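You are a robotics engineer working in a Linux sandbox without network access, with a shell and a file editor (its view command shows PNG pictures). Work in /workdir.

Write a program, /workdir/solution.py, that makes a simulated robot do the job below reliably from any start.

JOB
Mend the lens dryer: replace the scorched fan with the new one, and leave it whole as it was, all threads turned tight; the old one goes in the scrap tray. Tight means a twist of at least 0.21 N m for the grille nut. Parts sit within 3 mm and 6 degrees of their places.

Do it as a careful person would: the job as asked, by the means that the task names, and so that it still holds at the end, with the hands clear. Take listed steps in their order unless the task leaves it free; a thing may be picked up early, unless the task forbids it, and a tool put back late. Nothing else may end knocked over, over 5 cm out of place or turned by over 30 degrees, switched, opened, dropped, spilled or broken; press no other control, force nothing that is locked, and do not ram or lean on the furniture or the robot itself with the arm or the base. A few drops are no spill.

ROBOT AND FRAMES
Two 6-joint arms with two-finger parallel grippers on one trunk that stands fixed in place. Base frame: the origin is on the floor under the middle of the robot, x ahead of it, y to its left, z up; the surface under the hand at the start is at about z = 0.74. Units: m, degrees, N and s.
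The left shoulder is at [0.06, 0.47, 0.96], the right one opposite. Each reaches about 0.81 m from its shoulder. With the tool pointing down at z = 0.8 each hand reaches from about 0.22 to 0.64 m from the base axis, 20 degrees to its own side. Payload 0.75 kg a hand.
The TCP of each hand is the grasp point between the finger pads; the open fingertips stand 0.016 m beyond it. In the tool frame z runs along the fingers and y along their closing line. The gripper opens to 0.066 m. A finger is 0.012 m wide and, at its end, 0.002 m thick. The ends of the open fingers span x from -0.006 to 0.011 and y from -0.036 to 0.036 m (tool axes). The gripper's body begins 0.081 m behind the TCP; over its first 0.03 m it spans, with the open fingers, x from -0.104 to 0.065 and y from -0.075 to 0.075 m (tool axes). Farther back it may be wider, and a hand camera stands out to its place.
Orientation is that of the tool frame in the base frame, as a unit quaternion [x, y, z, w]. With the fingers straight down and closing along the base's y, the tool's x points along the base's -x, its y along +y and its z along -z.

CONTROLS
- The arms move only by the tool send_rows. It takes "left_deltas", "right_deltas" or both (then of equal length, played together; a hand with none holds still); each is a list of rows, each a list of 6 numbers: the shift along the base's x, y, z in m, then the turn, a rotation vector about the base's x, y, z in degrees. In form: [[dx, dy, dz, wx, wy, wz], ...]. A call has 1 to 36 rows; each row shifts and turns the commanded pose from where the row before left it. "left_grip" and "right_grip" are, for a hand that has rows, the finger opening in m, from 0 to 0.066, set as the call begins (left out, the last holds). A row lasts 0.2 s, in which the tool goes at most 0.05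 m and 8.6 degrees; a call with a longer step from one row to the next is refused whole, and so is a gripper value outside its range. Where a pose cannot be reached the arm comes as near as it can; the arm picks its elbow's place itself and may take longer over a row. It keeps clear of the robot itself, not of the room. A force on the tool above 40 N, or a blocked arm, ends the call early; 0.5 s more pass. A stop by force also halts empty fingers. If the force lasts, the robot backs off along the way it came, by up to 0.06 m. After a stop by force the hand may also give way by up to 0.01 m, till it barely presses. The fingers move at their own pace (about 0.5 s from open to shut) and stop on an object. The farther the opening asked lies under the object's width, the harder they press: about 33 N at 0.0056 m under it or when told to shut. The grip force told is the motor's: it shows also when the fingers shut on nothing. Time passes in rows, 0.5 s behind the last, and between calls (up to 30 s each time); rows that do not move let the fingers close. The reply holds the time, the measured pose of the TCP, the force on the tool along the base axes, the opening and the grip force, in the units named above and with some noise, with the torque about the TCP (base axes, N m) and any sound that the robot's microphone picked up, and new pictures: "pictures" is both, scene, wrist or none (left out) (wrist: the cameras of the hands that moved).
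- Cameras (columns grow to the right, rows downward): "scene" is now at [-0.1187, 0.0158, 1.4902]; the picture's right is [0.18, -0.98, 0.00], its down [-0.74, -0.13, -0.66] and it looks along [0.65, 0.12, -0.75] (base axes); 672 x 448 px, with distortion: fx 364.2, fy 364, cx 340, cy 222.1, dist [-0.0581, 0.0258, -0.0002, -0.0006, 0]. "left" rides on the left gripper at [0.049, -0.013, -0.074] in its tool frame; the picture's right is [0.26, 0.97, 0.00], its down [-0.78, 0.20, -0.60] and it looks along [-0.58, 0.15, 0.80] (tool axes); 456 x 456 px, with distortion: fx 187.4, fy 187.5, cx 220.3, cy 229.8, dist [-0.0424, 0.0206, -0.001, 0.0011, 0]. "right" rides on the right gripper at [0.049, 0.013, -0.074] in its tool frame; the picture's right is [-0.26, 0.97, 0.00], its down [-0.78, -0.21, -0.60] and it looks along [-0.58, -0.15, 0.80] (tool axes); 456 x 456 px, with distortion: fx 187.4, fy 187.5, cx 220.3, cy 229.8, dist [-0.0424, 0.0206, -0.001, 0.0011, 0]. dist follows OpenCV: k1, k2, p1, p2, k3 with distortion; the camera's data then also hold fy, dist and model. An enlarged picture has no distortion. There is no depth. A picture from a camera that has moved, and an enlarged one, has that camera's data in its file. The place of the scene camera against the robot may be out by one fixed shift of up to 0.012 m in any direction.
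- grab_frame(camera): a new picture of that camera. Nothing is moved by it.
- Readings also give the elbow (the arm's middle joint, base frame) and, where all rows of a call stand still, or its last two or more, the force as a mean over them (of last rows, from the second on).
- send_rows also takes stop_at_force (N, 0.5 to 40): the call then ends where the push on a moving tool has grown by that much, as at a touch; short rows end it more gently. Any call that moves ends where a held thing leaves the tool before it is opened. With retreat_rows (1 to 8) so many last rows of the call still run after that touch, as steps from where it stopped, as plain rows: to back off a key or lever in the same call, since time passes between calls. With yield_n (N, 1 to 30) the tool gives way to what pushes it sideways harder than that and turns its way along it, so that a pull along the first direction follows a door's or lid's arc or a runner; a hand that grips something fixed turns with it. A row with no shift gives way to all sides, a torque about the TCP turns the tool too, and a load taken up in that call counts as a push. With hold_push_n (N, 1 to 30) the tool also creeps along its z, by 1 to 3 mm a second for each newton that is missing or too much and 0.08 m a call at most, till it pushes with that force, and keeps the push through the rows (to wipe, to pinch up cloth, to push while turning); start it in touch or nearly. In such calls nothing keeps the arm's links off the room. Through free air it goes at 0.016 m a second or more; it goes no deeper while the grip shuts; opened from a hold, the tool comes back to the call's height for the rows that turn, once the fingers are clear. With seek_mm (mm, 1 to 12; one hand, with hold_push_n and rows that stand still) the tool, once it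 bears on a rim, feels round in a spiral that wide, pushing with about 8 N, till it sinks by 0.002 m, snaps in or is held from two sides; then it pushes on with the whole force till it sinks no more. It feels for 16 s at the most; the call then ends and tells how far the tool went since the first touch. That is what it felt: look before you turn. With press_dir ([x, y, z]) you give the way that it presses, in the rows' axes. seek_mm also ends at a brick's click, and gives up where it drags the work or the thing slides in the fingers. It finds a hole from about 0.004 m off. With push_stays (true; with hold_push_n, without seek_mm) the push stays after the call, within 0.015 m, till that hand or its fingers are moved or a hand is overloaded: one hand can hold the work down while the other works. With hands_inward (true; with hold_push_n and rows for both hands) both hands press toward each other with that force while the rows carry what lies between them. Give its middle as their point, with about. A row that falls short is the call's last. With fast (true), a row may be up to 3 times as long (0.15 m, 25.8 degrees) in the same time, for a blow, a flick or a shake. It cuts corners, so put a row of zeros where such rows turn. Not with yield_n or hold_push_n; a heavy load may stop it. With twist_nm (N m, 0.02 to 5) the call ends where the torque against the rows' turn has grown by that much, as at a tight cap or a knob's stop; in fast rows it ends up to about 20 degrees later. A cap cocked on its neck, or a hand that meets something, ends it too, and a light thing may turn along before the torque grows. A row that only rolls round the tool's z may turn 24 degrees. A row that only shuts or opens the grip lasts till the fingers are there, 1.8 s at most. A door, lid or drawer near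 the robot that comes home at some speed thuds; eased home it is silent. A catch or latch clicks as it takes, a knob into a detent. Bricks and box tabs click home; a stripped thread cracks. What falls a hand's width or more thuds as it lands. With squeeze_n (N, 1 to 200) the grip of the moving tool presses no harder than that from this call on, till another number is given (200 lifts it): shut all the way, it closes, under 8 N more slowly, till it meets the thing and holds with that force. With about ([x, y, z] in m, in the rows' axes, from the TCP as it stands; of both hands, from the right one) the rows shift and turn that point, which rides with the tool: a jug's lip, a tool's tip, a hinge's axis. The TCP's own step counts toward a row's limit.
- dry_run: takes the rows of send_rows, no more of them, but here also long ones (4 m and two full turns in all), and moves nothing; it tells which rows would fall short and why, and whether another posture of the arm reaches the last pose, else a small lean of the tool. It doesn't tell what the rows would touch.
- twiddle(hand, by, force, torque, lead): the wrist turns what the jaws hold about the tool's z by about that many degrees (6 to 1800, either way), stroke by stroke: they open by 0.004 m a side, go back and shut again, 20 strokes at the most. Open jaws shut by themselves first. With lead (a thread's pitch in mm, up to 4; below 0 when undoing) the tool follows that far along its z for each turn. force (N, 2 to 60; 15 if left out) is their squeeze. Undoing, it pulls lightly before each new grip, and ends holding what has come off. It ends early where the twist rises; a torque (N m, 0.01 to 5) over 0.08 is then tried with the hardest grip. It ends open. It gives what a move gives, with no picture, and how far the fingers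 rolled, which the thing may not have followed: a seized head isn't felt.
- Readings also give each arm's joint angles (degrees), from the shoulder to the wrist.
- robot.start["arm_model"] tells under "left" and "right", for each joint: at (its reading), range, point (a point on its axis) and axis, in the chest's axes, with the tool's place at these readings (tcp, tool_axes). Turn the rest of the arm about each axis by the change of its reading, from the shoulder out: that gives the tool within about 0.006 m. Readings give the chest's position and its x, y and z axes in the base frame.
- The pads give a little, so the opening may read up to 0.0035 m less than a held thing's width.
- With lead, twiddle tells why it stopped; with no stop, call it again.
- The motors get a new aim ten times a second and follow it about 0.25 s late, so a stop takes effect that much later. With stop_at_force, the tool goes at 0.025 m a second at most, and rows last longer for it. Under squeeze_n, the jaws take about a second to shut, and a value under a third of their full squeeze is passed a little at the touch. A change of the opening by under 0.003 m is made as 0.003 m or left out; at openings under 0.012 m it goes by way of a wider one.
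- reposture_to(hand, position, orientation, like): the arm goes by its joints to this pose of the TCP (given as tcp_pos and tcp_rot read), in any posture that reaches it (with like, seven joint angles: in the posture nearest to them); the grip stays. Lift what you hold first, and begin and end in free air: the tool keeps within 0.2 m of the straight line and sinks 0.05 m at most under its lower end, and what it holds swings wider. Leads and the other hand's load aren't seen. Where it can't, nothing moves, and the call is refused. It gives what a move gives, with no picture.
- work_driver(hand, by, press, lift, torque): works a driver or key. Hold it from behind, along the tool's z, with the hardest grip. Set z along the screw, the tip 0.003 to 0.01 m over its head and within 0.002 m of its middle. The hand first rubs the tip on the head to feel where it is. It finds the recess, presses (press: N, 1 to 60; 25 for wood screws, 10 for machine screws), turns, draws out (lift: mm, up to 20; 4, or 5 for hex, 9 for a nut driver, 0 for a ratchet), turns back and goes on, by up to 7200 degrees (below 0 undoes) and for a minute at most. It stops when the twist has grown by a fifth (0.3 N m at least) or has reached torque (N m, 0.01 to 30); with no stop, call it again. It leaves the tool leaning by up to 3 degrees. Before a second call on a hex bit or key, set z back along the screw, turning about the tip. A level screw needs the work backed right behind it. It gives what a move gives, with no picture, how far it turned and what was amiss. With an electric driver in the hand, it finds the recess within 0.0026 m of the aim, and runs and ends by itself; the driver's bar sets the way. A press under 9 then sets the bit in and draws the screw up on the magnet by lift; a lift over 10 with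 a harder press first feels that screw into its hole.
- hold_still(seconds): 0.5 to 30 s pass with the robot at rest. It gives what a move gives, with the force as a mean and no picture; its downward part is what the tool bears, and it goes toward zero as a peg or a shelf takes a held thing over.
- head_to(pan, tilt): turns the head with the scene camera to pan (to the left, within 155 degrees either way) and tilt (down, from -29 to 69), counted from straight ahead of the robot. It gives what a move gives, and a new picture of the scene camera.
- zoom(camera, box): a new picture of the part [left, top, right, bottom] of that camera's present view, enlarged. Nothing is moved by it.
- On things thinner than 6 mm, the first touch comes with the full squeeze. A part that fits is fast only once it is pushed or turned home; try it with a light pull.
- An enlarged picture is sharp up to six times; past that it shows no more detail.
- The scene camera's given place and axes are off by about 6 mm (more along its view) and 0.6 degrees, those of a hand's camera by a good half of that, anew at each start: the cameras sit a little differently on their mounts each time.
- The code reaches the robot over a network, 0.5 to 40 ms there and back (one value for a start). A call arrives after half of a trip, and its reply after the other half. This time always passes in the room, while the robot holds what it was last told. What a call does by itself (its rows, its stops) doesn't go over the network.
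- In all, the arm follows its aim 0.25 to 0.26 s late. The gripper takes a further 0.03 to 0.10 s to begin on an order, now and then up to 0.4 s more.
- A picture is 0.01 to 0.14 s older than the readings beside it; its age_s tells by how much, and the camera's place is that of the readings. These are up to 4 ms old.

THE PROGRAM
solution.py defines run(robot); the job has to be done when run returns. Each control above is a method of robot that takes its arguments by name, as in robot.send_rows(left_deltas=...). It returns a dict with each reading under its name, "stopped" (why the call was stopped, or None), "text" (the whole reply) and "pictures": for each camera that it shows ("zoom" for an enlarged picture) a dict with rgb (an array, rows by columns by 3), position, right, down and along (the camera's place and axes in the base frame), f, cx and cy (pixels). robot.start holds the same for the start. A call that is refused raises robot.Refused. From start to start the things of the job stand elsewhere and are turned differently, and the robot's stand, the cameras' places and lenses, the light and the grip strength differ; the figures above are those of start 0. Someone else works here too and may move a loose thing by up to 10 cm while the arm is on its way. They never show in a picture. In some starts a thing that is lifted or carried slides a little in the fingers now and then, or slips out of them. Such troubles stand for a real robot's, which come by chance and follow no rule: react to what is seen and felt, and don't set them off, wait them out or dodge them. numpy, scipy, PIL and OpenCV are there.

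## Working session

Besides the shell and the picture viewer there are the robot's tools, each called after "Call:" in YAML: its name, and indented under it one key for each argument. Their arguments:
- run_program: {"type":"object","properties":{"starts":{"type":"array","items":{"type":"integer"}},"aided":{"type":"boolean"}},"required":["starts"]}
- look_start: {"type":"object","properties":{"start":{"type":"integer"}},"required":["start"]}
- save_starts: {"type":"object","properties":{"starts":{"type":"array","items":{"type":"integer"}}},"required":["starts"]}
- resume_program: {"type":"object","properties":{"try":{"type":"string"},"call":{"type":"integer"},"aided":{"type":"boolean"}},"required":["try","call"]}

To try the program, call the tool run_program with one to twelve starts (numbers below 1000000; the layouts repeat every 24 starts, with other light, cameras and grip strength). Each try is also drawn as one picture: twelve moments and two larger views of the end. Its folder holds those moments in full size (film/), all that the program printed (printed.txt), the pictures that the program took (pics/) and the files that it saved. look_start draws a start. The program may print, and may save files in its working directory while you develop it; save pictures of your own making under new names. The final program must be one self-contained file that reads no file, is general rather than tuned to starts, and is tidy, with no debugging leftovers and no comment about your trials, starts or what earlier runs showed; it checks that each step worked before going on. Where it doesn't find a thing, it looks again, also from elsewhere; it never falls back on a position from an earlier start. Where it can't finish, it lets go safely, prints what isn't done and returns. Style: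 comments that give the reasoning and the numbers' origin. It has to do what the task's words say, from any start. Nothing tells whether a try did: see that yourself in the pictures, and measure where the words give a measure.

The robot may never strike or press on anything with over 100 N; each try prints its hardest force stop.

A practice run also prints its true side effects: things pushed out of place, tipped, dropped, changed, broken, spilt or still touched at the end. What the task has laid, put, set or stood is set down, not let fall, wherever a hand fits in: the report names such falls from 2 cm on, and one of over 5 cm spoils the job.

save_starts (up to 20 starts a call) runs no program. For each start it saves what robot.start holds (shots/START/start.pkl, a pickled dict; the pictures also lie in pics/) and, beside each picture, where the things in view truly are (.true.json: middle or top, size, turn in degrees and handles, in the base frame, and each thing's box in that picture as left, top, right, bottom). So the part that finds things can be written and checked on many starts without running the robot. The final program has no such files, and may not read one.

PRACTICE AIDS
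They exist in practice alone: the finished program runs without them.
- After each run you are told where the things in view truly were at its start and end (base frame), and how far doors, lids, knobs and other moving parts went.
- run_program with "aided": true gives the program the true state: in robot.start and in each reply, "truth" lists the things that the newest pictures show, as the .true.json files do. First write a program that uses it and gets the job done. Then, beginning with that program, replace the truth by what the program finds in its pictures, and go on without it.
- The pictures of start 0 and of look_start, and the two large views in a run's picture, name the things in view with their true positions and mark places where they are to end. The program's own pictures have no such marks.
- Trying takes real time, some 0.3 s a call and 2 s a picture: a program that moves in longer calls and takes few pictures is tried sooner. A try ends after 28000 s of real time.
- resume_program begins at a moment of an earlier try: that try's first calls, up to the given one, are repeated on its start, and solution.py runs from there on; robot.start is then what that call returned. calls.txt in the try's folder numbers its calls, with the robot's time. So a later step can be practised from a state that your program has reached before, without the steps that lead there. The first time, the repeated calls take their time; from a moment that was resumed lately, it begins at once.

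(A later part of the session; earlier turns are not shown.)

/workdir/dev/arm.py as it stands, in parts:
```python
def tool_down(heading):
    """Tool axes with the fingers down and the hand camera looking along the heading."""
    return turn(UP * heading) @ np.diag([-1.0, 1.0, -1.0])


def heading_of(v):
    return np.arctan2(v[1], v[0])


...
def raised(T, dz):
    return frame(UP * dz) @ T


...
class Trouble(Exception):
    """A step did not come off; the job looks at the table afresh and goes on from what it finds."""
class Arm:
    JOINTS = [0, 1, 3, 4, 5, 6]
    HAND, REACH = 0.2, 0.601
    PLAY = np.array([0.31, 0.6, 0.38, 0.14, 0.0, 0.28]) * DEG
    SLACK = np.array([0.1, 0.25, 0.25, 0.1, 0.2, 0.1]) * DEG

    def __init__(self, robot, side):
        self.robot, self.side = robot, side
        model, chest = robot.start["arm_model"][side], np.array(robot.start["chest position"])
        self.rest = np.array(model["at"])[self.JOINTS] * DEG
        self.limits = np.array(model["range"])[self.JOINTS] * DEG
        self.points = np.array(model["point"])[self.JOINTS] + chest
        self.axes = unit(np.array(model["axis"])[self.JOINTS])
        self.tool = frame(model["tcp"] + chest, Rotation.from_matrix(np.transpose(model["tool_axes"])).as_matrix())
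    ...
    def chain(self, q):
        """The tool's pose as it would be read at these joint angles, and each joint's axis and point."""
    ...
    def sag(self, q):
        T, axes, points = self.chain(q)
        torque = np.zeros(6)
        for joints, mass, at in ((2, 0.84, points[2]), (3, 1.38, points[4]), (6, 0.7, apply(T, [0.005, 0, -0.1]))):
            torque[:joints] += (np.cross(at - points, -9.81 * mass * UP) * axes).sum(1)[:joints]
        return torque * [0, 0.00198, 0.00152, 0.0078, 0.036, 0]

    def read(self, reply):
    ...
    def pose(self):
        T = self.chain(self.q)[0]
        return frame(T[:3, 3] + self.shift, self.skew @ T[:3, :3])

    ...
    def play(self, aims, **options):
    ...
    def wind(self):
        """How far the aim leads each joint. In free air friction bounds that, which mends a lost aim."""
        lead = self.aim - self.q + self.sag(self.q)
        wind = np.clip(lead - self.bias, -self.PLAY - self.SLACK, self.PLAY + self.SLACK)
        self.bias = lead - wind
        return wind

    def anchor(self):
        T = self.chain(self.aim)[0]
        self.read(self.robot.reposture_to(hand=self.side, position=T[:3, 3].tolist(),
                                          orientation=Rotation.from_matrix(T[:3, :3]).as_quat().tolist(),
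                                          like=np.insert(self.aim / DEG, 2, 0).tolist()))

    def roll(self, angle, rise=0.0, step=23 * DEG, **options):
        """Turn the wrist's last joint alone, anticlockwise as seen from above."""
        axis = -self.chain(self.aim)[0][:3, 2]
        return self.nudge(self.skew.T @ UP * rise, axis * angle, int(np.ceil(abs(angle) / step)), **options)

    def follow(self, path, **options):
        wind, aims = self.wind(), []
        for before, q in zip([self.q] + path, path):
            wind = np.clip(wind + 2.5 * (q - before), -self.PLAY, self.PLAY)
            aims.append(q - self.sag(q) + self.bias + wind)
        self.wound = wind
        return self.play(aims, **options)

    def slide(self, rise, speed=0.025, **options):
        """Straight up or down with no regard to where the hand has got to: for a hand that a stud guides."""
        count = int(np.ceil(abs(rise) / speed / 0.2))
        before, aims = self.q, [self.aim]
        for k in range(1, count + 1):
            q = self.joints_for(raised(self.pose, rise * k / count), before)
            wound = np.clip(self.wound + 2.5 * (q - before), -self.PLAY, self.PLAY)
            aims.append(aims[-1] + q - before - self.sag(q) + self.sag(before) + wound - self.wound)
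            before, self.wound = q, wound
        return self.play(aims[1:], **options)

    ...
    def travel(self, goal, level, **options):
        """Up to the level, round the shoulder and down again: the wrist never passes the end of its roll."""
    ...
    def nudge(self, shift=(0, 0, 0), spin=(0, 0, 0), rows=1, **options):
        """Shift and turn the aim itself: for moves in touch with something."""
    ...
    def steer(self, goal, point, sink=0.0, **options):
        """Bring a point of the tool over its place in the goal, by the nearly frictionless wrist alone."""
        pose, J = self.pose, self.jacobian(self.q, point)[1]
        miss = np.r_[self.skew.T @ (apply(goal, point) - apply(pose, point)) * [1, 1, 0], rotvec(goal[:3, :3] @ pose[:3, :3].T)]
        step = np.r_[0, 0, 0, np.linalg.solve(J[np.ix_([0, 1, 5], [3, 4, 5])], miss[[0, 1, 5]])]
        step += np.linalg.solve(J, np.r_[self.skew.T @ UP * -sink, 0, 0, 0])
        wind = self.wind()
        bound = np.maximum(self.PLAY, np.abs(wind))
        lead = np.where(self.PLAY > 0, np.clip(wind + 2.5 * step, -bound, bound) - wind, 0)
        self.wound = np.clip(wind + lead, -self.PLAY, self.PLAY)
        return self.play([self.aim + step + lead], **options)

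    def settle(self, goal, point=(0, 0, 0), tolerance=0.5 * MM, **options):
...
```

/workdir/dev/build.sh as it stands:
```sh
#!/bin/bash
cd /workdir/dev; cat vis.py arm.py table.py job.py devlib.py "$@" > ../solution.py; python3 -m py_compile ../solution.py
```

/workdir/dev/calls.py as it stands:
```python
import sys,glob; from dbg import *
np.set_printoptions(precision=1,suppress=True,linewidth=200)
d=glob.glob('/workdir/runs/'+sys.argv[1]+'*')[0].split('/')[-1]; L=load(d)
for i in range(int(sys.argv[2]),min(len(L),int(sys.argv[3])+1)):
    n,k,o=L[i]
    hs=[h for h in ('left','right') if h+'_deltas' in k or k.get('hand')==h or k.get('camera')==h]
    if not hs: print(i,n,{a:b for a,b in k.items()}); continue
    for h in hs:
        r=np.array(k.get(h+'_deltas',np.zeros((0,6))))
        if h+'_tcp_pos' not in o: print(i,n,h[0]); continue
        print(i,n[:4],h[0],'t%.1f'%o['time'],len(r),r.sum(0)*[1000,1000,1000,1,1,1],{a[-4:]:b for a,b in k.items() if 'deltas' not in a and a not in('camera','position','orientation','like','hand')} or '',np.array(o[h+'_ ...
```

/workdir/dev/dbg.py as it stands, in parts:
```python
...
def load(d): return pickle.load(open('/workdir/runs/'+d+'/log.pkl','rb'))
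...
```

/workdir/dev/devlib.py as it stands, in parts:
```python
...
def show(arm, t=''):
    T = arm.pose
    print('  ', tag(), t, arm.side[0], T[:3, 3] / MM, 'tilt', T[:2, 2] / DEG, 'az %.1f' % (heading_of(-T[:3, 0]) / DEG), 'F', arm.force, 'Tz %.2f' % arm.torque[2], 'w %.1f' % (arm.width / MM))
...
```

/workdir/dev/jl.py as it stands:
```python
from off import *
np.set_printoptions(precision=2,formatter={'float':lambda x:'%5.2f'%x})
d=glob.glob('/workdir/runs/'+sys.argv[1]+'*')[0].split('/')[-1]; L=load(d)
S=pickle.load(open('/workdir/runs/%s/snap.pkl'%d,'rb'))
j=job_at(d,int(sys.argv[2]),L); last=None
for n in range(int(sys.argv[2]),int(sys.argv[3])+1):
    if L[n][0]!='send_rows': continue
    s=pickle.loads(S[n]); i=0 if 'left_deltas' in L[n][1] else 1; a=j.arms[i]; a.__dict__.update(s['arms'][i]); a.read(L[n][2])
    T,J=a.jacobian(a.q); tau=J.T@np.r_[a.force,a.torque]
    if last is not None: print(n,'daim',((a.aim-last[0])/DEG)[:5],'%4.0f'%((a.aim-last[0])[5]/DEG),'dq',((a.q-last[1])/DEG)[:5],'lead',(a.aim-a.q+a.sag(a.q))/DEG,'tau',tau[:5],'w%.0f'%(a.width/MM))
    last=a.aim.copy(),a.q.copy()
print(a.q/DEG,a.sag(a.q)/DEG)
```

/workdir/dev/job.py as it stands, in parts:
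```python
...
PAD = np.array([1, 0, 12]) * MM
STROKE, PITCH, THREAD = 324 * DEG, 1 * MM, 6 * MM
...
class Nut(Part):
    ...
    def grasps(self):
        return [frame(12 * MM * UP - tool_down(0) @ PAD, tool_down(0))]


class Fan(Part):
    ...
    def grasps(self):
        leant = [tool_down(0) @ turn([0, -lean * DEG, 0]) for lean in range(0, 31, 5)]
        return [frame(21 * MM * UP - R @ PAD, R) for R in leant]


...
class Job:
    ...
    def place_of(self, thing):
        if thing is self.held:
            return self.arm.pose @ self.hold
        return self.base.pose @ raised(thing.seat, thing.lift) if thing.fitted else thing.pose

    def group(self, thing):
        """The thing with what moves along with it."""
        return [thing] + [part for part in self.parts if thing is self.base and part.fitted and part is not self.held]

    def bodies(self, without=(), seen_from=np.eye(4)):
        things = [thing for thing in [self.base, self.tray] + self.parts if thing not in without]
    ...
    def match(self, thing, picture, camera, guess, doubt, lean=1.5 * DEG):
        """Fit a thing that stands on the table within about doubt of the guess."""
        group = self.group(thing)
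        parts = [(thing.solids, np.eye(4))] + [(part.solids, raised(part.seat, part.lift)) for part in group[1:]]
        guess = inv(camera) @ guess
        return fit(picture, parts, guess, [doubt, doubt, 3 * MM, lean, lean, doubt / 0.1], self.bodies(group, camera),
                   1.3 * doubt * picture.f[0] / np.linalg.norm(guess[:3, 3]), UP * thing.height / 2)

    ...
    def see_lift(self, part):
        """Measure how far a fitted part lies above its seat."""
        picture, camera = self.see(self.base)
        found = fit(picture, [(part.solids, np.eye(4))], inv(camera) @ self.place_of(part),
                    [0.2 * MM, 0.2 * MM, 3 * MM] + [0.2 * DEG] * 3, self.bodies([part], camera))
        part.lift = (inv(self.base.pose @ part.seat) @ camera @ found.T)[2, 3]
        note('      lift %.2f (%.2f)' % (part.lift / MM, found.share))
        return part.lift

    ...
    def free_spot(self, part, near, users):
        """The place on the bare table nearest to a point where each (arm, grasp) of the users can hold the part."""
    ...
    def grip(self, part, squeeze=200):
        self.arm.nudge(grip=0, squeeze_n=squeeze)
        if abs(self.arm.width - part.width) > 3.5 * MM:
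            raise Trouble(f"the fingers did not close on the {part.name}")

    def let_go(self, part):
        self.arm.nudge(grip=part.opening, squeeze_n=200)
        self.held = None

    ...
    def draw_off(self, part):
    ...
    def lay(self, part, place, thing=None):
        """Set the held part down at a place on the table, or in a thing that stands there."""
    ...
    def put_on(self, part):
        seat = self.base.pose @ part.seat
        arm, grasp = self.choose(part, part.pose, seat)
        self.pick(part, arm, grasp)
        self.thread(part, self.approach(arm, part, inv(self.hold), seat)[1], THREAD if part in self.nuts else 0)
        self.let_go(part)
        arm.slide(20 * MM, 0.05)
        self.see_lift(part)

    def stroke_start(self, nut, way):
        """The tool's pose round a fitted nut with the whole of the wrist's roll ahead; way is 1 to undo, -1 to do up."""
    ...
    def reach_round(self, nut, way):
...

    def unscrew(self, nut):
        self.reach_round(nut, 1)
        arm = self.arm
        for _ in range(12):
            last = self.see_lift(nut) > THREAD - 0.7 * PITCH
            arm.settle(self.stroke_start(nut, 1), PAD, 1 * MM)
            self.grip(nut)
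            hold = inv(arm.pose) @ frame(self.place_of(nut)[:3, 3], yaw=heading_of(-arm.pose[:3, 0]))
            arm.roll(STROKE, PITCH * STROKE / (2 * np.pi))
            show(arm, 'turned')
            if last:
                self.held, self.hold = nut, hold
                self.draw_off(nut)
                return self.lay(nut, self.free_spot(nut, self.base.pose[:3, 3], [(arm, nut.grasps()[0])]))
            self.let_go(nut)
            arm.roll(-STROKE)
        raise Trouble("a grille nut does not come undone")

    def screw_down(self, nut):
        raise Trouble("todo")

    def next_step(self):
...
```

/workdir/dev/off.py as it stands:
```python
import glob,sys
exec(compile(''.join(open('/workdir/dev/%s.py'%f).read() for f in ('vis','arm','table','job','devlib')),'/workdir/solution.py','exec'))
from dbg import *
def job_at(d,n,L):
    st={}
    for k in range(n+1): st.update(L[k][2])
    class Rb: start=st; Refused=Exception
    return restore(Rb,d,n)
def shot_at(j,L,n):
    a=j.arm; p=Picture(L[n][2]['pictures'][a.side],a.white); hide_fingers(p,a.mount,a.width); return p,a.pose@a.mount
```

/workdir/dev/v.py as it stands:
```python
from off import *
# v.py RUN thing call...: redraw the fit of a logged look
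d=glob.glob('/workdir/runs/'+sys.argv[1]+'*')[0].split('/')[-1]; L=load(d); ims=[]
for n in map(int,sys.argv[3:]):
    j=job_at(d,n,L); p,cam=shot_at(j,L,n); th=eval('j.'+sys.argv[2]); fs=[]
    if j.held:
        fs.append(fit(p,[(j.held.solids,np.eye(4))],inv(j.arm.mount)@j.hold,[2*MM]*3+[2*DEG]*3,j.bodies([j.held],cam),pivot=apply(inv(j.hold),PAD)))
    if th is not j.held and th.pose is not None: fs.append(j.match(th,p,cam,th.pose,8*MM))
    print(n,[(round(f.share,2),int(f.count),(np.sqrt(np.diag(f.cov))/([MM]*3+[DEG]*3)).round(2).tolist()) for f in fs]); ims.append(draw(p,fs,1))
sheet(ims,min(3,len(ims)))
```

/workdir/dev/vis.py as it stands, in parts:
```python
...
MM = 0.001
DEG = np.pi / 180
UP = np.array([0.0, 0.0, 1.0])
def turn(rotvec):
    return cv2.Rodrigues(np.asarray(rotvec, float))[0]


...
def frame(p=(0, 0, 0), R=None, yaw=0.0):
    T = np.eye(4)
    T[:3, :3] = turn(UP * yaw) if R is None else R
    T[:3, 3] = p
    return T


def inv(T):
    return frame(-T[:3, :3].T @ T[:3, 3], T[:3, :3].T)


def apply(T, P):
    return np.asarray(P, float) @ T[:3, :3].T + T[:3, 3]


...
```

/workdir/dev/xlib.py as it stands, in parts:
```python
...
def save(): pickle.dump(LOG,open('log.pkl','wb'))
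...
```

```bash
cd /workdir/runs; cat 020*/out.txt
```

```text
start q6  162 [ 0.44 -0.03  0.33] lead [-0.10  0.93 -0.18 -0.47  0.73  0.60] t7.0
fwd 23 q6 -161 [-0.09 -1.40 -4.76] lead [-0.09  0.50 -0.39 -0.25  0.90 -0.66] t10.5
bck 23 q6  161 [ 0.24 -0.44 -3.88] lead [-0.12  0.33  0.11 -0.36  0.50  0.80] t14.0
fwd 23 q6 -161 [-0.94 -2.77 -6.43] lead [-0.09  0.30 -0.36 -0.05  0.52 -0.78] t17.6
bck 23 q6  162 [-1.02 -1.80 -4.60] lead [-0.11  0.24  0.13 -0.25 -0.01  0.65] t21.2
fwd 15 q6 -161 [-0.42 -1.60 -6.02] lead [-0.09  0.25 -0.17 -0.26  0.59 -0.35] t26.1
bck 15 q6  162 [-0.77 -1.91 -5.90] lead [-0.09  0.22 -0.10 -0.23  0.37  0.70] t31.1
^^^^^^^^^^^^^^^^^^
  File "solution.py", line 572, in roll
    return self.nudge(self.skew.T @ UP * rise, axis * angle, int(np.ceil(abs(angle) / step)), **options)
           ~~~~~~~~~~^^^^^^^^^^^^^^^^^^^^^^^^^^^^^^^^^^^^^^^^^^^^^^^^^^^^^^^^^^^^^^^^^^^^^^^^^^^^^^^^^^^
  File "solution.py", line 647, in nudge
    if self.send([row] * rows, **options):
       ~~~~~~~~~^^^^^^^^^^^^^^^^^^^^^^^^^
  File "solution.py", line 537, in send
    self.read(self.robot.send_rows(**options))
              ~~~~~~~~~~~~~~~~~~~~^^^^^^^^^^^
  File "solution.py", line 1204, in f
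    o = getattr(s._r, name)(**k); LOG.append((name, k, o)); SNAP[len(LOG) - 1] = dumps()
           ~~~~~~~~~~~~^^
Refused: the rows must be a list of 1 to 36 entries
```

```bash
cd /workdir/dev; cat > e13.py <<'E'
def main(robot):
    rng=np.random.default_rng(int(robot.start['pictures']['scene']['f']*1000)); D=[]
    for side in ('right','left'):
        a=Arm(robot,side); q0=a.q.copy(); a.anchor(); print(side,(a.q-q0)/DEG*10)
        for k in range(14):
            r=rng.uniform(.3,.58); z=rng.uniform(.81,.92)
            P=np.array([.06+r,.5 if side=='left' else -.44,z])
            G=frame(P,turn([0,-rng.choice([0,0,20])*DEG,0])@tool_down(rng.uniform(-160,160)*DEG))
            a.travel(G,.85); aim=a.aim.copy(); out=[]
            for s in (1,-1):
                d=s*np.array([1,1,-1,1,1,1])*2.5*DEG
                a.play([aim-d/2,aim-d,aim-d,aim-d*.6,aim-d*.3,aim-d*.1,aim]); out.append(a.q.copy())
            D.append((side,aim,*out))
        a.travel(frame([.3,a.shoulder[1],1],tool_down(0)),.9)
    pickle.dump(D,open('D.pkl','wb'))
E
./build.sh e13.py
cat > b5.py <<'E'
from off import *
np.set_printoptions(formatter={'float':lambda x:'%6.3f'%x})
rows=[]
for d in sorted(glob.glob('/workdir/runs/021*')):
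    L=load(d.split('/')[-1])
    class Rb: start=L[0][2]
    A={s:Arm(Rb,s) for s in ('left','right')}
    for side in A:
        X=[]
        for s,aim,q1,q2 in pickle.load(open(d+'/D.pkl','rb')):
            if s==side: q=(q1+q2)/2; X.append(np.r_[aim-q+A[s].sag(q),(q2-q1)/2*[1,1,-1,1,1,1],A[s].sag(q)]/DEG); rows.append((A[s],q,q-aim,(q2-q1)/2*[1,1,-1,1,1,1]))
        X=np.array(X); print(side,'mid',X[:,:6].mean(0),X[:,:6].std(0),'\n    play',X[:,6:12].mean(0),X[:,6:12].std(0),'fit',np.polyfit(abs(X[:,13]),X[:,7],1),np.polyfit(abs(X[:,14]),X[:,8],1))
def model(x,a,q):
    T,axes,points=a.chain(q); t=np.zeros(6)
    for joints,mass,at in ((2,x[0],points[2]),(3,x[1],points[4]),(6,.7,apply(T,[x[2],x[3],-.1]))):
        t[:joints]+=(np.cross(at-points,-9.81*mass*UP)*axes).sum(1)[:joints]
    return t*np.r_[0,x[4:8],x[8]]
r=least_squares(lambda x:np.concatenate([model(x,a,q)-s for a,q,s,p in rows]),[.84,1.38,.005,0,.002,.0015,.008,.036,0],x_scale='jac')
print(r.x.round(5).tolist(),r.fun.reshape(-1,6).mean(0)/DEG,r.fun.reshape(-1,6).std(0)/DEG)
E
```

```text
(no output)
```

Call:
run_program:
  starts: [29,26]
  aided: true

```text
start 29: the program ran to its end; ended at 250 s after 90 calls; force stops 0; side effects: none; picture: runs/021_start29/film.png
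truly, at the start (base frame, m): dryer base middle [0.34, 0.012, 0.795], turned -79.0 degrees; new fan middle [0.401, -0.159, 0.752], turned 111.0 degrees; fan shroud middle [0.34, 0.012, 0.794], turned -79.0 degrees; heater plate middle [0.34, 0.012, 0.815], turned -79.0 degrees; top grille middle [0.34, 0.012, 0.83], turned -79.0 degrees; grille nut middle [0.328, 0.071, 0.845], turned -79.0 degrees; grille nut middle [0.352, -0.047, 0.845], turned -79.0 degrees; scrap top [0.497, 0.39, 0.744], turned -90.0 degrees; leaflet middle [0.65, 0.039, 0.873], turned -99.0 degrees
truly, at the end (base frame, m): dryer base middle [0.34, 0.012, 0.795], turned -79.0 degrees; new fan middle [0.401, -0.159, 0.752], turned 111.0 degrees; fan shroud middle [0.34, 0.012, 0.794], turned -79.0 degrees; heater plate middle [0.34, 0.012, 0.815], turned -79.0 degrees; top grille middle [0.34, 0.012, 0.83], turned -79.0 degrees; grille nut middle [0.328, 0.071, 0.845], turned -79.0 degrees; grille nut middle [0.352, -0.047, 0.845], turned -79.0 degrees; scrap top [0.497, 0.39, 0.744], turned -90.0 degrees; yellow show sunglasses left temple middle [0.37, -0.621, 0.767], turned to -0.0 degrees (shut 88.0, open 0.0); show sunglasses middle [0.297, -0.69, 0.762], turned -90.0 degrees; scrap tray middle [0.497, 0.39, 0.752], turned -90.0 degrees; season sign middle [0.492, -0.69, 0.767], turned -90.0 degrees; yellow show sunglasses right temple middle [0.373, -0.759, 0.767], turned to 0.0 degrees (shut 88.0, open 0.0); small mirror middle [0.542, -0.69, 0.784], turned -90.0 degrees; sign holder middle [0.517, -0.69, 0.749], turned -90.0 degrees; teal show sunglasses left temple middle [0.32, -0.796, 0.766], turned to -0.0 degrees (shut 88.0, open 0.0)
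truly, parts that move: yellow show sunglasses left temple turns from 88 (shut) to 0 (open) degrees: -0 at the start, -0 to -0 on the way, -0 at the end; yellow show sunglasses right temple turns from 88 (shut) to 0 (open) degrees: 0 at the start, 0 to 0 on the way, 0 at the end; teal show sunglasses left temple turns from 88 (shut) to 0 (open) degrees: -0 at the start, -0 to -0 on the way, -0 at the end

start 26: the program ran to its end; ended at 221 s after 89 calls; force stops 0; side effects: none; picture: runs/021_start26/film.png
truly, at the start (base frame, m): dryer base middle [0.339, 0.016, 0.795], turned -118.0 degrees; new fan middle [0.37, -0.16, 0.752], turned 104.0 degrees; fan shroud middle [0.339, 0.016, 0.794], turned -118.0 degrees; heater plate middle [0.339, 0.016, 0.815], turned -118.0 degrees; top grille middle [0.339, 0.016, 0.83], turned -118.0 degrees; grille nut middle [0.367, 0.07, 0.845], turned -118.0 degrees; grille nut middle [0.311, -0.037, 0.845], turned -118.0 degrees; scrap top [0.497, 0.34, 0.744], turned -90.0 degrees; scrap tray middle [0.497, 0.34, 0.752], turned -90.0 degrees; leaflet middle [0.682, -0.082, 0.873], turned -84.0 degrees
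truly, at the end (base frame, m): dryer base middle [0.339, 0.016, 0.795], turned -118.0 degrees; new fan middle [0.37, -0.16, 0.752], turned 104.0 degrees; fan shroud middle [0.339, 0.016, 0.794], turned -118.0 degrees; heater plate middle [0.339, 0.016, 0.815], turned -118.0 degrees; top grille middle [0.339, 0.016, 0.83], turned -118.0 degrees; grille nut middle [0.367, 0.07, 0.845], turned -118.0 degrees; grille nut middle [0.311, -0.037, 0.845], turned -118.0 degrees; scrap top [0.497, 0.34, 0.744], turned -90.0 degrees; yellow show sunglasses left temple middle [0.37, -0.671, 0.767], turned to -0.0 degrees (shut 88.0, open 0.0); scrap tray middle [0.497, 0.34, 0.752], turned -90.0 degrees; show sunglasses middle [0.297, -0.74, 0.762], turned -90.0 degrees; season sign middle [0.492, -0.74, 0.767], turned -90.0 degrees; yellow show sunglasses right temple middle [0.373, -0.809, 0.767], turned to 0.0 degrees (shut 88.0, open 0.0); small mirror middle [0.542, -0.74, 0.784], turned -90.0 degrees; sign holder middle [0.517, -0.74, 0.749], turned -90.0 degrees; teal show sunglasses left temple middle [0.32, -0.846, 0.766], turned to -0.0 degrees (shut 88.0, open 0.0)
truly, parts that move: yellow show sunglasses left temple turns from 88 (shut) to 0 (open) degrees: -0 at the start, -0 to -0 on the way, -0 at the end; yellow show sunglasses right temple turns from 88 (shut) to 0 (open) degrees: 0 at the start, 0 to 0 on the way, 0 at the end; teal show sunglasses left temple turns from 88 (shut) to 0 (open) degrees: -0 at the start, -0 to -0 on the way, -0 at the end
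```

```bash
cd /workdir/dev; cat ../runs/021*/out.txt | cut -c1-200; python3 b5.py
```

```text
right [-0.0 -0.4  0.5  0.1 -2.3 -0.0]
left [ 0.4  0.6 -0.9  0.7  2.7  0.1]
right [-0.0  0.1  0.0  0.0 -0.0 -0.0]
left [ 1.2 -0.4 -0.0 -1.8  2.2 -0.1]
left mid [-0.031  0.201 -0.193  0.104  0.154 -0.086] [ 0.067  0.078  0.080  0.133  0.213  0.141] 
    play [ 0.249  0.735  0.435  0.222  0.189  0.229] [ 0.073  0.184  0.168  0.180  0.132  0.262] fit [ 0.566  0.047] [ 0.726  0.100]
right mid [-0.028  0.015  0.006  0.070  0.077 -0.028] [ 0.090  0.137  0.205  0.193  0.302  0.211] 
    play [ 0.285  0.686  0.589  0.128  0.187  0.258] [ 0.033  0.174  0.155  0.109  0.116  0.167] fit [ 0.614  0.009] [ 2.070 -0.341]
left mid [ 0.139  0.087  0.014 -0.016  0.111  0.214] [ 0.152  0.112  0.147  0.165  0.308  0.251] 
    play [ 0.248  0.742  0.623  0.211  0.225  0.144] [ 0.067  0.154  0.117  0.135  0.099  0.163] fit [ 0.628  0.064] [ 0.357  0.461]
right mid [ 0.008  0.040  0.176  0.057  0.017  0.031] [ 0.083  0.073  0.152  0.112  0.201  0.152] 
    play [ 0.307  0.658  0.499  0.068  0.170  0.270] [ 0.062  0.132  0.106  0.126  0.106  0.155] fit [ 0.424  0.228] [ 0.597  0.220]
[0.17347, 0.69042, -2e-05, 3e-05, 0.00299, 0.00223, -0.0379, 0.01112, 28.8733] [ 0.022  0.002 -0.004  0.048 -0.027  0.036] [ 0.124  0.119  0.201  0.160  0.163  0.202]
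```

```bash
cd /workdir/dev; cat > ed.py <<'E'
def edit(path,*pairs):
    s=open(path).read()
    for a,b in zip(pairs[::2],pairs[1::2]):
        assert s.count(a)==1,(s.count(a),a)
        s=s.replace(a,b)
    open(path,'w').write(s)
def swap(path,first,upto,text):
    s=open(path).read(); a=s.index(first); b=s.index(upto,a+1) if upto else len(s)
    open(path,'w').write(s[:a]+text+s[b:])
E
python3 - <<'E'
from ed import *
edit('arm.py','''    PLAY = np.array([0.31, 0.6, 0.38, 0.14, 0.0, 0.28]) * DEG
    SLACK = np.array([0.1, 0.25, 0.25, 0.1, 0.2, 0.1]) * DEG
''','''    SLACK = np.array([0.1, 0.25, 0.25, 0.15, 0.3, 0.3]) * DEG
''',
'((2, 0.84, points[2]), (3, 1.38, points[4]), (6, 0.7, apply(T, [0.005, 0, -0.1])))','((2, 0.17, points[2]), (3, 0.69, points[4]), (6, 0.7, apply(T, [0, 0, -0.1])))',
'''        return torque * [0, 0.00198, 0.00152, 0.0078, 0.036, 0]
''','''        return torque * [0, 0.003, 0.0022, 0.008, 0.011, 0]

    def friction(self, q):
        """How far an aim has to lead each joint to move it; that grows with the joint's load."""
        return np.array([0.27, 0.08, 0.15, 0.15, 0, 0.23]) * DEG + np.abs(self.sag(q)) * [0, 0.56, 0.75, 0, 0, 0]
''',
'''        wind = np.clip(lead - self.bias, -self.PLAY - self.SLACK, self.PLAY + self.SLACK)
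''','''        bound = self.friction(self.q) + self.SLACK
        wind = np.clip(lead - self.bias, -bound, bound)
''',
'np.clip(wind + 2.5 * (q - before), -self.PLAY, self.PLAY)','np.clip(wind + 2.5 * (q - before), -self.friction(q), self.friction(q))',
'np.clip(self.wound + 2.5 * (q - before), -self.PLAY, self.PLAY)','np.clip(self.wound + 2.5 * (q - before), -self.friction(q), self.friction(q))',
'''        wind = self.wind()
        bound = np.maximum(self.PLAY, np.abs(wind))
        lead = np.where(self.PLAY > 0,''','''        wind, friction = self.wind(), self.friction(self.q)
        bound = np.maximum(friction, np.abs(wind))
        lead = np.where(friction > 0,''',
'np.clip(wind + lead, -self.PLAY, self.PLAY)','np.clip(wind + lead, -friction, friction)',
'''    def anchor(self):''','''    def relax(self, **options):
        """Take the lead out of the aim, so that the hand neither creeps on nor drags what it is about to grip."""
        self.wound = np.zeros(6)
        return self.play([self.aim - self.wind() * [1, 1, 1, 0, 0, 0]], **options)

    def anchor(self):''',
'step=23 * DEG','step=15 * DEG')
edit('job.py','self.arm.nudge(grip=0, squeeze_n=squeeze)','self.arm.relax(grip=0, squeeze_n=squeeze)',
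'''    def group(self, thing):
        """The thing with what moves along with it."""
        return [thing] + [part for part in self.parts if thing is self.base and part.fitted and part is not self.held]
''','''    def group(self, thing):
        """The thing with the parts that sit home on it."""
        return [thing] + [part for part in self.parts
                          if thing is self.base and part.fitted and not part.lift and part is not self.held]
''','(part.solids, raised(part.seat, part.lift)) for part in group[1:]','(part.solids, part.seat) for part in group[1:]',
'''[0.2 * MM, 0.2 * MM, 3 * MM] + [0.2 * DEG] * 3''','''[0.5 * MM, 0.5 * MM, 5 * MM] + [0.2 * DEG] * 3''',
'''        self.see_lift(part)

    def stroke_start''','''        if self.see_lift(part) < 2 * MM:
            part.lift = 0

    def stroke_start''')
swap('job.py','    def unscrew','    def screw_down','''    def unscrew(self, nut):
        self.reach_round(nut, 1)
        arm, rise = self.arm, PITCH * STROKE / (2 * np.pi)
        for strokes in range(12):
            last = self.see_lift(nut) > THREAD - 1.5 * MM and strokes * rise > THREAD
            arm.settle(self.stroke_start(nut, 1), PAD, 1.2 * MM)
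            self.grip(nut)
            hold = inv(arm.pose) @ frame(self.place_of(nut)[:3, 3], yaw=heading_of(-arm.pose[:3, 0]))
            if last:
                arm.roll(STROKE / 2, rise / 2)
                self.held, self.hold = nut, hold
                self.draw_off(nut)
                return self.lay(nut, self.free_spot(nut, self.base.pose[:3, 3], [(arm, nut.grasps()[0])]))
            arm.roll(STROKE, rise)
            show(arm, 'turned')
            nut.lift += rise
            self.let_go(nut)
            arm.roll(-STROKE, step=20 * DEG)
        raise Trouble("a grille nut does not come undone")

''')
E
./build.sh
```

```text
(no output)
```

Call:
run_program:
  starts: [29,26]
  aided: true

```text
start 29: the program ran to its end; ended at 291 s after 168 calls; force stops 0; side effects: none; picture: runs/022_start29/film.png
truly, at the start (base frame, m): dryer base middle [0.34, 0.012, 0.795], turned -79.0 degrees; new fan middle [0.401, -0.159, 0.752], turned 111.0 degrees; fan shroud middle [0.34, 0.012, 0.794], turned -79.0 degrees; heater plate middle [0.34, 0.012, 0.815], turned -79.0 degrees; top grille middle [0.34, 0.012, 0.83], turned -79.0 degrees; grille nut middle [0.328, 0.071, 0.845], turned -79.0 degrees; grille nut middle [0.352, -0.047, 0.845], turned -79.0 degrees; scrap top [0.497, 0.39, 0.744], turned -90.0 degrees; leaflet middle [0.65, 0.039, 0.873], turned -99.0 degrees
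truly, at the end (base frame, m): dryer base middle [0.349, 0.004, 0.795], turned -88.0 degrees; new fan middle [0.401, -0.159, 0.752], turned 111.0 degrees; fan shroud middle [0.349, 0.004, 0.794], turned -88.0 degrees; heater plate middle [0.478, 0.166, 0.747], turned -87.0 degrees; top grille middle [0.478, 0.167, 0.762], turned -88.0 degrees; grille nut middle [0.306, 0.161, 0.747], turned 138.0 degrees; grille nut middle [0.308, -0.142, 0.747], turned 93.0 degrees; scorched fan middle [0.349, 0.004, 0.794], turned -88.0 degrees; scrap top [0.497, 0.39, 0.744], turned -90.0 degrees; yellow show sunglasses left temple middle [0.37, -0.621, 0.767], turned to -0.0 degrees (shut 88.0, open 0.0); leaflet middle [0.65, 0.039, 0.873], turned -99.0 degrees; show sunglasses middle [0.297, -0.69, 0.762], turned -90.0 degrees; season sign middle [0.492, -0.69, 0.767], turned -90.0 degrees; yellow show sunglasses right temple middle [0.373, -0.759, 0.767], turned to 0.0 degrees (shut 88.0, open 0.0); small mirror middle [0.542, -0.69, 0.784], turned -90.0 degrees; teal show sunglasses left temple middle [0.32, -0.796, 0.766], turned to -0.0 degrees (shut 88.0, open 0.0)
truly, parts that move: yellow show sunglasses left temple turns from 88 (shut) to 0 (open) degrees: -0 at the start, -0 to -0 on the way, -0 at the end; yellow show sunglasses right temple turns from 88 (shut) to 0 (open) degrees: 0 at the start, 0 to 0 on the way, 0 at the end; teal show sunglasses left temple turns from 88 (shut) to 0 (open) degrees: -0 at the start, -0 to -0 on the way, -0 at the end

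start 26: the program ran to its end; ended at 438 s after 291 calls; force stops 2, the hardest at 50 N; side effects: none; picture: runs/022_start26/film.png
truly, at the start (base frame, m): dryer base middle [0.339, 0.016, 0.795], turned -118.0 degrees; new fan middle [0.37, -0.16, 0.752], turned 104.0 degrees; fan shroud middle [0.339, 0.016, 0.794], turned -118.0 degrees; heater plate middle [0.339, 0.016, 0.815], turned -118.0 degrees; top grille middle [0.339, 0.016, 0.83], turned -118.0 degrees; grille nut middle [0.367, 0.07, 0.845], turned -118.0 degrees; grille nut middle [0.311, -0.037, 0.845], turned -118.0 degrees; scrap top [0.497, 0.34, 0.744], turned -90.0 degrees; scrap tray middle [0.497, 0.34, 0.752], turned -90.0 degrees; leaflet middle [0.682, -0.082, 0.873], turned -84.0 degrees
truly, at the end (base frame, m): dryer base middle [0.335, 0.012, 0.795], turned -116.0 degrees; new fan middle [0.336, 0.012, 0.794], turned 122.0 degrees; fan shroud middle [0.335, 0.011, 0.794], turned -116.0 degrees; heater plate middle [0.423, -0.275, 0.747], turned -120.0 degrees; top grille middle [0.492, -0.097, 0.747], turned -116.0 degrees; grille nut middle [0.281, 0.157, 0.747], turned 51.0 degrees; grille nut middle [0.279, -0.128, 0.747], turned 54.0 degrees; scorched fan middle [0.495, 0.342, 0.756], turned -43.0 degrees; scrap top [0.497, 0.34, 0.744], turned -90.0 degrees; scrap tray middle [0.497, 0.34, 0.752], turned -90.0 degrees; yellow show sunglasses left temple middle [0.37, -0.671, 0.767], turned to -0.0 degrees (shut 88.0, open 0.0); leaflet middle [0.682, -0.082, 0.873], turned -84.0 degrees; season sign middle [0.492, -0.74, 0.767], turned -90.0 degrees; show sunglasses middle [0.297, -0.74, 0.762], turned -90.0 degrees; sign holder middle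 [0.517, -0.74, 0.749], turned -90.0 degrees; small mirror middle [0.542, -0.74, 0.784], turned -90.0 degrees
truly, parts that move: yellow show sunglasses left temple turns from 88 (shut) to 0 (open) degrees: -0 at the start, -0 to -0 on the way, -0 at the end; yellow show sunglasses right temple turns from 88 (shut) to 0 (open) degrees: 0 at the start, 0 to 0 on the way, 0 at the end; teal show sunglasses left temple turns from 88 (shut) to 0 (open) degrees: -0 at the start, -0 to -0 on the way, -0 at the end
```

```bash
cd /workdir/runs; for d in 022*; do grep -E "STEP" $d/out.txt | tr '\n' ';'; echo; grep " lift " $d/out.txt | tr -s ' \n' ' ' | sed 's/lift//g'; echo; tail -4 $d/out.txt; done
```

```text
#8 STEP unscrew grille nut t21;#76 STEP unscrew grille nut t136;#139 STEP take_off top grille t258;#158 STEP take_off heater plate t285;#180 STEP take_off fan shroud t311;#201 STEP scrap scorched fan t337;#220 STEP put_on new fan t367;#246 STEP put_on fan shroud t394;#277 STEP put_on heater plate t424;
  0.20 (0.96)  1.26 (0.97)  2.00 (0.92)  2.89 (0.92)  3.85 (0.98)  4.62 (0.97)  5.58 (0.92)  6.24 (0.95)  -0.17 (0.98)  0.98 (0.95)  1.86 (0.94)  2.35 (0.99)  3.61 (0.97)  4.84 (0.92)  5.38 (0.98)  6.16 (0.90)  0.52 (0.84)  -1.43 (0.73) 
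  File "solution.py", line 985, in grip
    raise Trouble(f"the fingers did not close on the {part.name}")
<run_path>.Trouble: the fingers did not close on the heater plate

#8 STEP unscrew grille nut t22;#74 STEP unscrew grille nut t135;#146 STEP take_off top grille t264;#166 STEP take_off heater plate t287;
  0.05 (0.92)  0.97 (0.93)  1.81 (0.95)  3.07 (0.95)  4.15 (0.98)  5.11 (0.96)  6.01 (0.95)  6.94 (0.98)  -0.34 (0.97)  0.76 (0.97)  1.54 (0.99)  2.62 (0.96)  3.50 (0.98)  4.40 (1.00)  5.19 (0.98)  6.10 (0.97) 
  File "solution.py", line 882, in see
    raise Trouble(f"the {thing.name} is not where it was")
<run_path>.Trouble: the dryer is not where it was
```

```bash
cd /workdir/runs; cat > ../dev/o.sh <<'E'
#!/bin/bash
# o.sh RUN from to : the printed lines between two call numbers
awk -v a=$2 -v b=$3 '{ if (match($0,/#[0-9]+/)) n=substr($0,RSTART+1,RLENGTH-1)+0; if (n>=a && n<=b) print }' /workdir/runs/$1*/out.txt | tr -s ' ' | sed 's/\[ /[/g' | cut -c1-${4:-135}
E
chmod +x ../dev/o.sh; ../dev/o.sh 022_start29 146 170 | head -22; ../dev/o.sh 022_start26 220 300 | head -70
```

```text
 #146 see grille nut 1.00/130 [310.3 161.0 -0.4] y-24.3 tilt [-0.1 0.1] true [306.0 161.0 747.0] y138.0 t0
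#146 STEP take_off top grille t264
 #148 see dryer 0.87/210 [352.7 2.8 -0.1] y92.5 tilt [0.1 0.4] true [349.0 4.0 795.0] y-88.0 t0
 #150 see dryer 0.86/194 [352.4 3.0 -0.1] y92.0 tilt [0.3 0.1] true [349.0 4.0 795.0] y-88.0 t0
 #154 gripped l [350.1 56.7 840.5] tilt [0.1 -0.2] az -87.8 F [0.7 -1.4 -0.5] Tz 0.03 w 23.1
 #155 held top grille 0.88/76 pad at [-0.8 0.5 -1.0] [-0.4 0.1 0.3] org [-55.3 0.2 18.6] ax [-0.1 -0.4]
 #155 see dryer 0.90/74 [351.2 1.9 0.9] y90.9 tilt [0.2 1.1] true [349.0 4.0 795.0] y-88.0 t0
 #155 SEATED [-2.2 -2.0 -2.9 -2.2 0.1 -0.8] tilt [-1.0 0.7] F [0.7 -1.4 -0.5] w23.1
 #156 draw l [349.4 56.5 849.0] tilt [0.1 1.2] az -87.7 F [0.8 -1.7 -7.6] Tz 0.05 w 23.1
 #157 draw l [349.5 56.5 861.1] tilt [0.1 1.2] az -87.7 F [0.9 -1.6 -7.1] Tz 0.07 w 23.1
 #158 draw l [349.7 56.6 872.7] tilt [0.0 1.3] az -87.6 F [0.9 -1.1 -7.1] Tz 0.14 w 23.1
 #159 draw l [349.8 56.6 875.3] tilt [0.0 1.3] az -87.5 F [0.0 0.1 -7.4] Tz 0.12 w 23.1
 #161 held top grille 0.84/58 pad at [0.7 -0.2 -0.6] [0.0 0.3 -0.2] org [-54.6 0.2 18.3] ax [-0.4 -0.4]
 #163 laid l [480.6 222.3 772.2] tilt [0.4 -0.9] az -87.5 F [-9.1 6.3 24.1] Tz 0.02 w 23.1
 #166 see top grille 0.81/123 [484.2 166.3 9.4] y90.9 tilt [-1.0 -0.9] true [478.0 167.0 762.0] y-88.0 t0
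#166 STEP take_off heater plate t287
 #168 see dryer 0.39/101 [351.1 3.3 -7.1] y92.2 tilt [0.4 1.1] true [349.0 4.0 795.0] y-88.0 t0
Traceback (most recent call last):
 File "solution.py", line 1229, in run
 try: main(r)
 ~~~~^^^
 File "solution.py", line 1226, in main
#220 STEP put_on new fan t367
 #223 see new fan 1.00/132 [370.6 -159.9 -0.3] y3.2 tilt [-0.1 0.1] true [370.0 -160.0 752.0] y104.0 t0
 #225 see new fan 0.88/100 [369.0 -156.4 0.1] y3.2 tilt [0.3 0.6] true [370.0 -160.0 752.0] y104.0 t0
 #228 gripped r [369.1 -153.9 772.9] tilt [-0.1 0.4] az 47.8 F [0.9 -0.5 -0.3] Tz -0.01 w 16.2
 #229 held new fan 0.90/80 pad at [0.3 -0.1 -0.9] [0.2 0.6 -0.0] org [1.5 -0.1 32.1] ax [-0.6 0.2]
 #231 held new fan 0.92/79 pad at [0.2 -0.0 -0.3] [-0.2 0.2 0.0] org [1.8 -0.1 31.9] ax [-0.8 -0.1]
 #231 see dryer 0.99/139 [338.0 15.8 -0.4] y64.1 tilt [-0.7 -0.1] true [335.0 12.0 795.0] y-116.0 t0
 #233 held new fan 0.88/75 pad at [0.0 0.0 -0.5] [0.0 0.2 -0.0] org [1.8 -0.0 31.4] ax [-0.9 -0.0]
 #233 see dryer 0.96/136 [336.8 15.9 0.5] y64.4 tilt [-0.3 0.0] true [335.0 12.0 795.0] y-116.0 t0
 #235 held new fan 0.89/73 pad at [-0.0 0.0 -0.1] [0.1 0.0 -0.0] org [1.9 -0.0 31.3] ax [-1.0 0.1]
 #235 see dryer 0.97/129 [336.4 15.8 0.1] y64.4 tilt [-0.1 0.1] true [335.0 12.0 795.0] y-116.0 t0
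 #237 aligned [-0.3 -0.3 19.2] tilt [-0.0 -0.1] F [2.7 3.8 0.4] w16.2
 #238 sink [-1.2 -0.1 18.6] tilt [0.2 -0.2] F [-2.3 -3.9 1.9] w16.2
 #239 sink [-1.0 0.0 18.3] tilt [0.2 -0.2] F [-3.1 -5.3 3.7] w16.2
 #240 sink [0.2 -0.2 14.9] tilt [-0.2 -0.2] F [1.4 1.6 1.5] w16.2
 #242 held new fan 0.87/67 pad at [-0.0 -0.0 0.0] [0.0 0.1 -0.0] org [1.9 -0.1 31.3] ax [-1.1 0.1]
 #242 entered [-0.3 0.1 8.9] tilt [-0.2 -0.2] F [1.2 3.0 2.0] w16.2
 #243 down [0.5 -0.0 1.2] tilt [-0.2 -0.2] F [-0.7 -1.3 7.2] w16.2
 #246 see dryer 0.95/132 [336.1 16.1 0.1] y64.6 tilt [0.1 0.1] true [335.0 12.0 795.0] y-116.0 t0
 lift 0.52 (0.84)
#246 STEP put_on fan shroud t394
 #248 see fan shroud 0.55/120 [302.2 -277.5 -0.5] y64.5 tilt [0.5 0.2] true [303.0 -279.0 754.0] y-117.0 t0
 #250 see fan shroud 0.59/104 [300.3 -274.2 1.7] y65.3 tilt [1.0 -0.3] true [303.0 -279.0 754.0] y-117.0 t0
 #252 gripped r [277.1 -324.2 766.8] tilt [-0.1 -0.0] az 64.8 F [-2.5 -1.2 1.0] Tz -0.05 w 23.1
 #253 held fan shroud 0.68/76 pad at [-0.8 0.3 -1.2] [-0.2 -0.1 -0.5] org [-55.4 0.8 26.7] ax [0.1 -0.2]
 #255 held fan shroud 0.70/74 pad at [-0.3 -0.2 0.4] [0.1 -0.1 -0.1] org [-55.7 0.7 27.0] ax [0.2 -0.1]
 #255 see dryer 0.97/74 [338.2 15.5 -1.9] y65.2 tilt [-0.7 -0.1] true [335.0 12.0 795.0] y-116.0 t0
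 #257 held fan shroud 0.64/63 pad at [-0.3 -0.2 0.3] [-0.0 -0.1 -0.1] org [-56.0 0.6 27.2] ax [0.3 -0.2]
 #257 see dryer 1.00/73 [337.8 15.8 -0.0] y65.2 tilt [-0.3 0.1] true [335.0 12.0 795.0] y-116.0 t0
 #259 held fan shroud 0.64/63 pad at [-0.0 0.0 0.0] [-0.0 -0.0 0.0] org [-56.0 0.6 27.2] ax [0.3 -0.2]
 #259 see dryer 1.00/73 [337.5 16.0 0.1] y65.1 tilt [-0.3 0.1] true [335.0 12.0 795.0] y-116.0 t0
 #262 aligned [0.1 0.3 75.6 0.1 0.8 76.1] tilt [-0.2 -0.2] F [3.3 4.6 0.0] w23.1
 #263 sink [0.1 0.9 74.8 0.1 0.9 75.4] tilt [-0.3 -0.3] F [1.8 2.8 1.5] w23.1
 #264 sink [-1.1 0.5 73.2 -1.1 0.2 73.3] tilt [-0.1 -0.2] F [0.6 1.3 1.8] w23.1
 #265 sink [-0.6 0.0 71.1 -0.6 -0.2 71.4] tilt [-0.2 -0.1] F [-1.5 -0.9 2.8] w23.1
 #266 sink [-0.0 -0.1 67.6 -0.0 0.3 68.2] tilt [-0.2 -0.1] F [0.1 1.9 2.3] w23.1
 #268 held fan shroud 0.63/62 pad at [0.1 -0.2 -0.0] [-0.2 -0.1 -0.2] org [-56.0 0.7 27.1] ax [0.4 -0.3]
 #268 entered [-0.2 -0.2 61.9 -0.2 0.8 63.0] tilt [-0.5 -0.2] F [1.3 3.4 1.6] w23.1
 #269 down [-0.0 0.4 50.7 -0.0 0.7 51.8] tilt [-0.5 -0.2] F [1.8 2.5 2.6] w23.1
 #270 down [0.1 0.4 39.0 0.1 1.0 40.4] tilt [-0.7 -0.1] F [1.4 2.8 3.2] w23.1
 #271 down [-0.3 0.7 27.2 -0.3 1.2 28.5] tilt [-0.6 -0.2] F [2.1 1.7 2.8] w23.1
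 #272 down [-0.1 0.5 14.6 -0.1 1.1 16.1] tilt [-0.7 -0.1] F [1.7 3.2 2.2] w23.1
 #273 down [-0.1 1.0 2.7 -0.1 1.6 4.1] tilt [-0.7 -0.2] F [1.0 3.3 2.6] w23.1
 #274 down [-0.0 0.8 0.5 -0.0 1.5 1.9] tilt [-0.7 -0.1] F [-0.4 -0.6 9.4] w23.1
 #277 see dryer 0.86/63 [337.6 17.6 1.8] y64.5 tilt [-0.7 -0.7] true [335.0 12.0 795.0] y-116.0 t0
 lift -1.43 (0.73)
#277 STEP put_on heater plate t424
 #279 see heater plate 0.89/161 [419.0 -279.9 -1.9] y64.6 tilt [0.5 0.3] true [424.0 -280.0 747.0] y-117.0 t0
 #281 see heater plate 0.86/139 [422.3 -273.2 -0.9] y65.8 tilt [0.4 -0.4] true [424.0 -280.0 747.0] y-117.0 t0
 #291 !! send_rows: stopped in row 1 (right hand): the force on the tool passed its limit at 50 N (the readings are from after the stop
Traceback (most recent call last):
 File "solution.py", line 1229, in run
 try: main(r)
 ~~~~^^^
 File "solution.py", line 1226, in main
 JOB.append(Job(robot)); JOB[0].run()
 ~~~~~~~~~~^^
 File "solution.py", line 1167, in run
 step[0](step[1])
 ~~~~~~~^^^^^^^^^
 File "solution.py", line 1103, in put_on
 self.pick(part, arm, grasp)
 ~~~~~~~~~^^^^^^^^^^^^^^^^^^
 File "solution.py", line 1004, in pick
 self.grip(part)
 ~~~~~~~~~^^^^^^
 File "solution.py", line 985, in grip
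 raise Trouble(f"the fingers did not close on the {part.name}")
<run_path>.Trouble: the fingers did not close on the heater plate
```

```bash
cd /workdir/dev; python3 calls.py 022_start26 280 291 | cut -c1-150; python3 jl.py 022_start26 278 287;  python3 v.py 022_start26 'plates[1]' 281; cp m.png m1.png;  python3 v.py 022_start26 'base' 259 277; cp m.png m2.png; python3 -c "
from PIL import Image; import numpy as np
Image.fromarray(np.hstack([np.array(Image.open(f)) for f in ('m1.png','m2.png')])).save('m.png')"
```

```text
280 send r t429.9 7 [  -3.2   -8.6 -115.3   -0.2    0.5   -1.2]  [ 396.9 -333.1  778. ] F [2.2, 1.3, 1.8] T [-0.02, 0.09, 0.01] w45.2 q6 -34.7 
281 grab_frame r
282 send r t431.7 6 [  8.2  12.1 -20.7   0.8  -0.3   1.8]  [ 400.  -328.8  756.7] F [-9.5, -6.2, 13.4] T [0.0, 0.3, 0.06] w45.2 q6 -36.5 
283 send r t432.4 1 [ 0.9  2.   0.1  0.6 -0.3  0.2]  [ 400.2 -328.8  756.6] F [-9.1, -6.5, 15.3] T [-0.11, 0.44, 0.09] w45.5 q6 -36.8 
284 send r t433.1 1 [ 0.8  2.   0.1  0.6 -0.2 -0. ]  [ 400.2 -328.6  756.5] F [-10.2, -9.1, 15.5] T [-0.2, 0.59, 0.22] w45.5 q6 -37.9 
285 send r t433.8 1 [ 0.8  1.8  0.1  0.5 -0.2 -0.3]  [ 400.3 -329.   756.4] F [-10.2, -9.7, 19.8] T [-0.23, 0.69, 0.3] w45.5 q6 -38.4 
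286 send r t434.6 1 [ 0.7  2.1  0.1  0.6 -0.2  0.4]  [ 400.4 -328.8  756.3] F [-8.2, -9.0, 18.1] T [-0.32, 0.83, 0.33] w45.9 q6 -39.4 
287 send r t435.3 1 [ 0.6  1.9  0.1  0.6 -0.2 -0.3]  [ 400.4 -329.1  756.2] F [-9.1, -11.8, 19.7] T [-0.33, 0.89, 0.37] w45.9 q6 -40.1 
288 send r t436.2 2 [-1.5  1.5 -1.4 -1.5 -0.3  0.1]  [ 400.7 -328.9  756.2] F [-14.3, -13.2, 26.5] T [0.0, 0.69, 0.3] w45.9 q6 -37.3 
289 send r t436.9 1 [-0.2  3.1  0.1  0.8  0.1  0.6]  [ 400.5 -328.5  756.2] F [-11.2, -13.7, 25.6] T [-0.42, 1.01, 0.44] w45.5 q6 -38.5 
290 send r t437.6 1 [ 0.5  1.7  0.1  0.6 -0.1 -0.9]  [ 400.5 -328.6  756.2] F [-12.4, -15.1, 23.9] T [-0.31, 0.76, 0.71] w45.5 q6 -38.7 
291 send r t438.3 1 [-0.6 -3.   3.5  0.1 -0.2 -0.4] {'ze_n': 200, 'grip': 0.0} [ 397.4 -323.6  756.1] F [1.0, 0.1, 0.2] T [0.03, -0.07, 0.04] w36.0 q6
280 daim [-1.03 14.05  6.67 -1.01 -20.11]    2 dq [-0.73 13.92  6.43 -1.51 -19.91] lead [-0.27  0.70  0.19  0.48 -0.12 -0.24] tau [ 0.15 -1.03 -1.36  0.01 -0.43] w45
282 daim [ 0.82  4.42 -2.29  1.03 -2.75]   -2 dq [ 0.02  4.02 -1.24  1.07 -2.48] lead [ 0.53  1.12 -0.88  0.44 -0.39 -0.16] tau [-0.70 -2.38  2.84 -0.18  2.45] w45
283 daim [ 0.00  0.00  0.00  0.74 -0.49]   -1 dq [-0.02  0.05 -0.09  0.02  0.11] lead [ 0.54  1.08 -0.79  1.16 -0.99 -0.72] tau [-0.83 -2.96  2.56 -0.29  2.57] w46
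284 daim [ 0.00  0.00  0.00  0.79 -0.46]   -1 dq [-0.16  0.01 -0.01  0.60 -0.02] lead [ 0.70  1.07 -0.78  1.35 -1.43 -0.23] tau [-1.43 -2.45  3.60 -0.63  3.16] w46
285 daim [ 0.00  0.00  0.00  0.71 -0.43]   -0 dq [-0.31  0.03  0.01  0.81 -0.08] lead [ 1.02  1.04 -0.79  1.25 -1.78 -0.03] tau [-1.56 -3.88  3.04 -0.77  3.28] w46
286 daim [ 0.00  0.00  0.00  0.87 -0.42]   -1 dq [-0.11  0.01 -0.02  0.41 -0.03] lead [ 1.12  1.03 -0.77  1.70 -2.17 -0.16] tau [-1.57 -3.53  2.56 -0.83  3.02] w46
287 daim [ 0.00  0.00  0.00  0.80 -0.37]   -0 dq [-0.38  0.01  0.03  1.08 -0.06] lead [ 1.50  1.02 -0.80  1.41 -2.48  0.16] tau [-2.36 -3.67  3.17 -1.11  3.43] w46
[22.53 27.07 117.50 -0.09 34.02 -40.10] [ 0.00  0.91  0.30  0.00  0.01  0.00]
281 [(np.float64(0.86), 139, [0.67, 0.31, 0.71, 0.71, 0.51, 0.28])]
259 [(np.float64(0.64), 63, [0.51, 0.45, 0.68, 0.87, 0.4, 0.42]), (np.float64(1.0), 73, [0.64, 0.72, 1.26, 1.31, 1.31, 0.75])]
277 [(np.float64(0.86), 63, [0.63, 0.84, 0.99, 1.36, 0.94, 0.72])]
```

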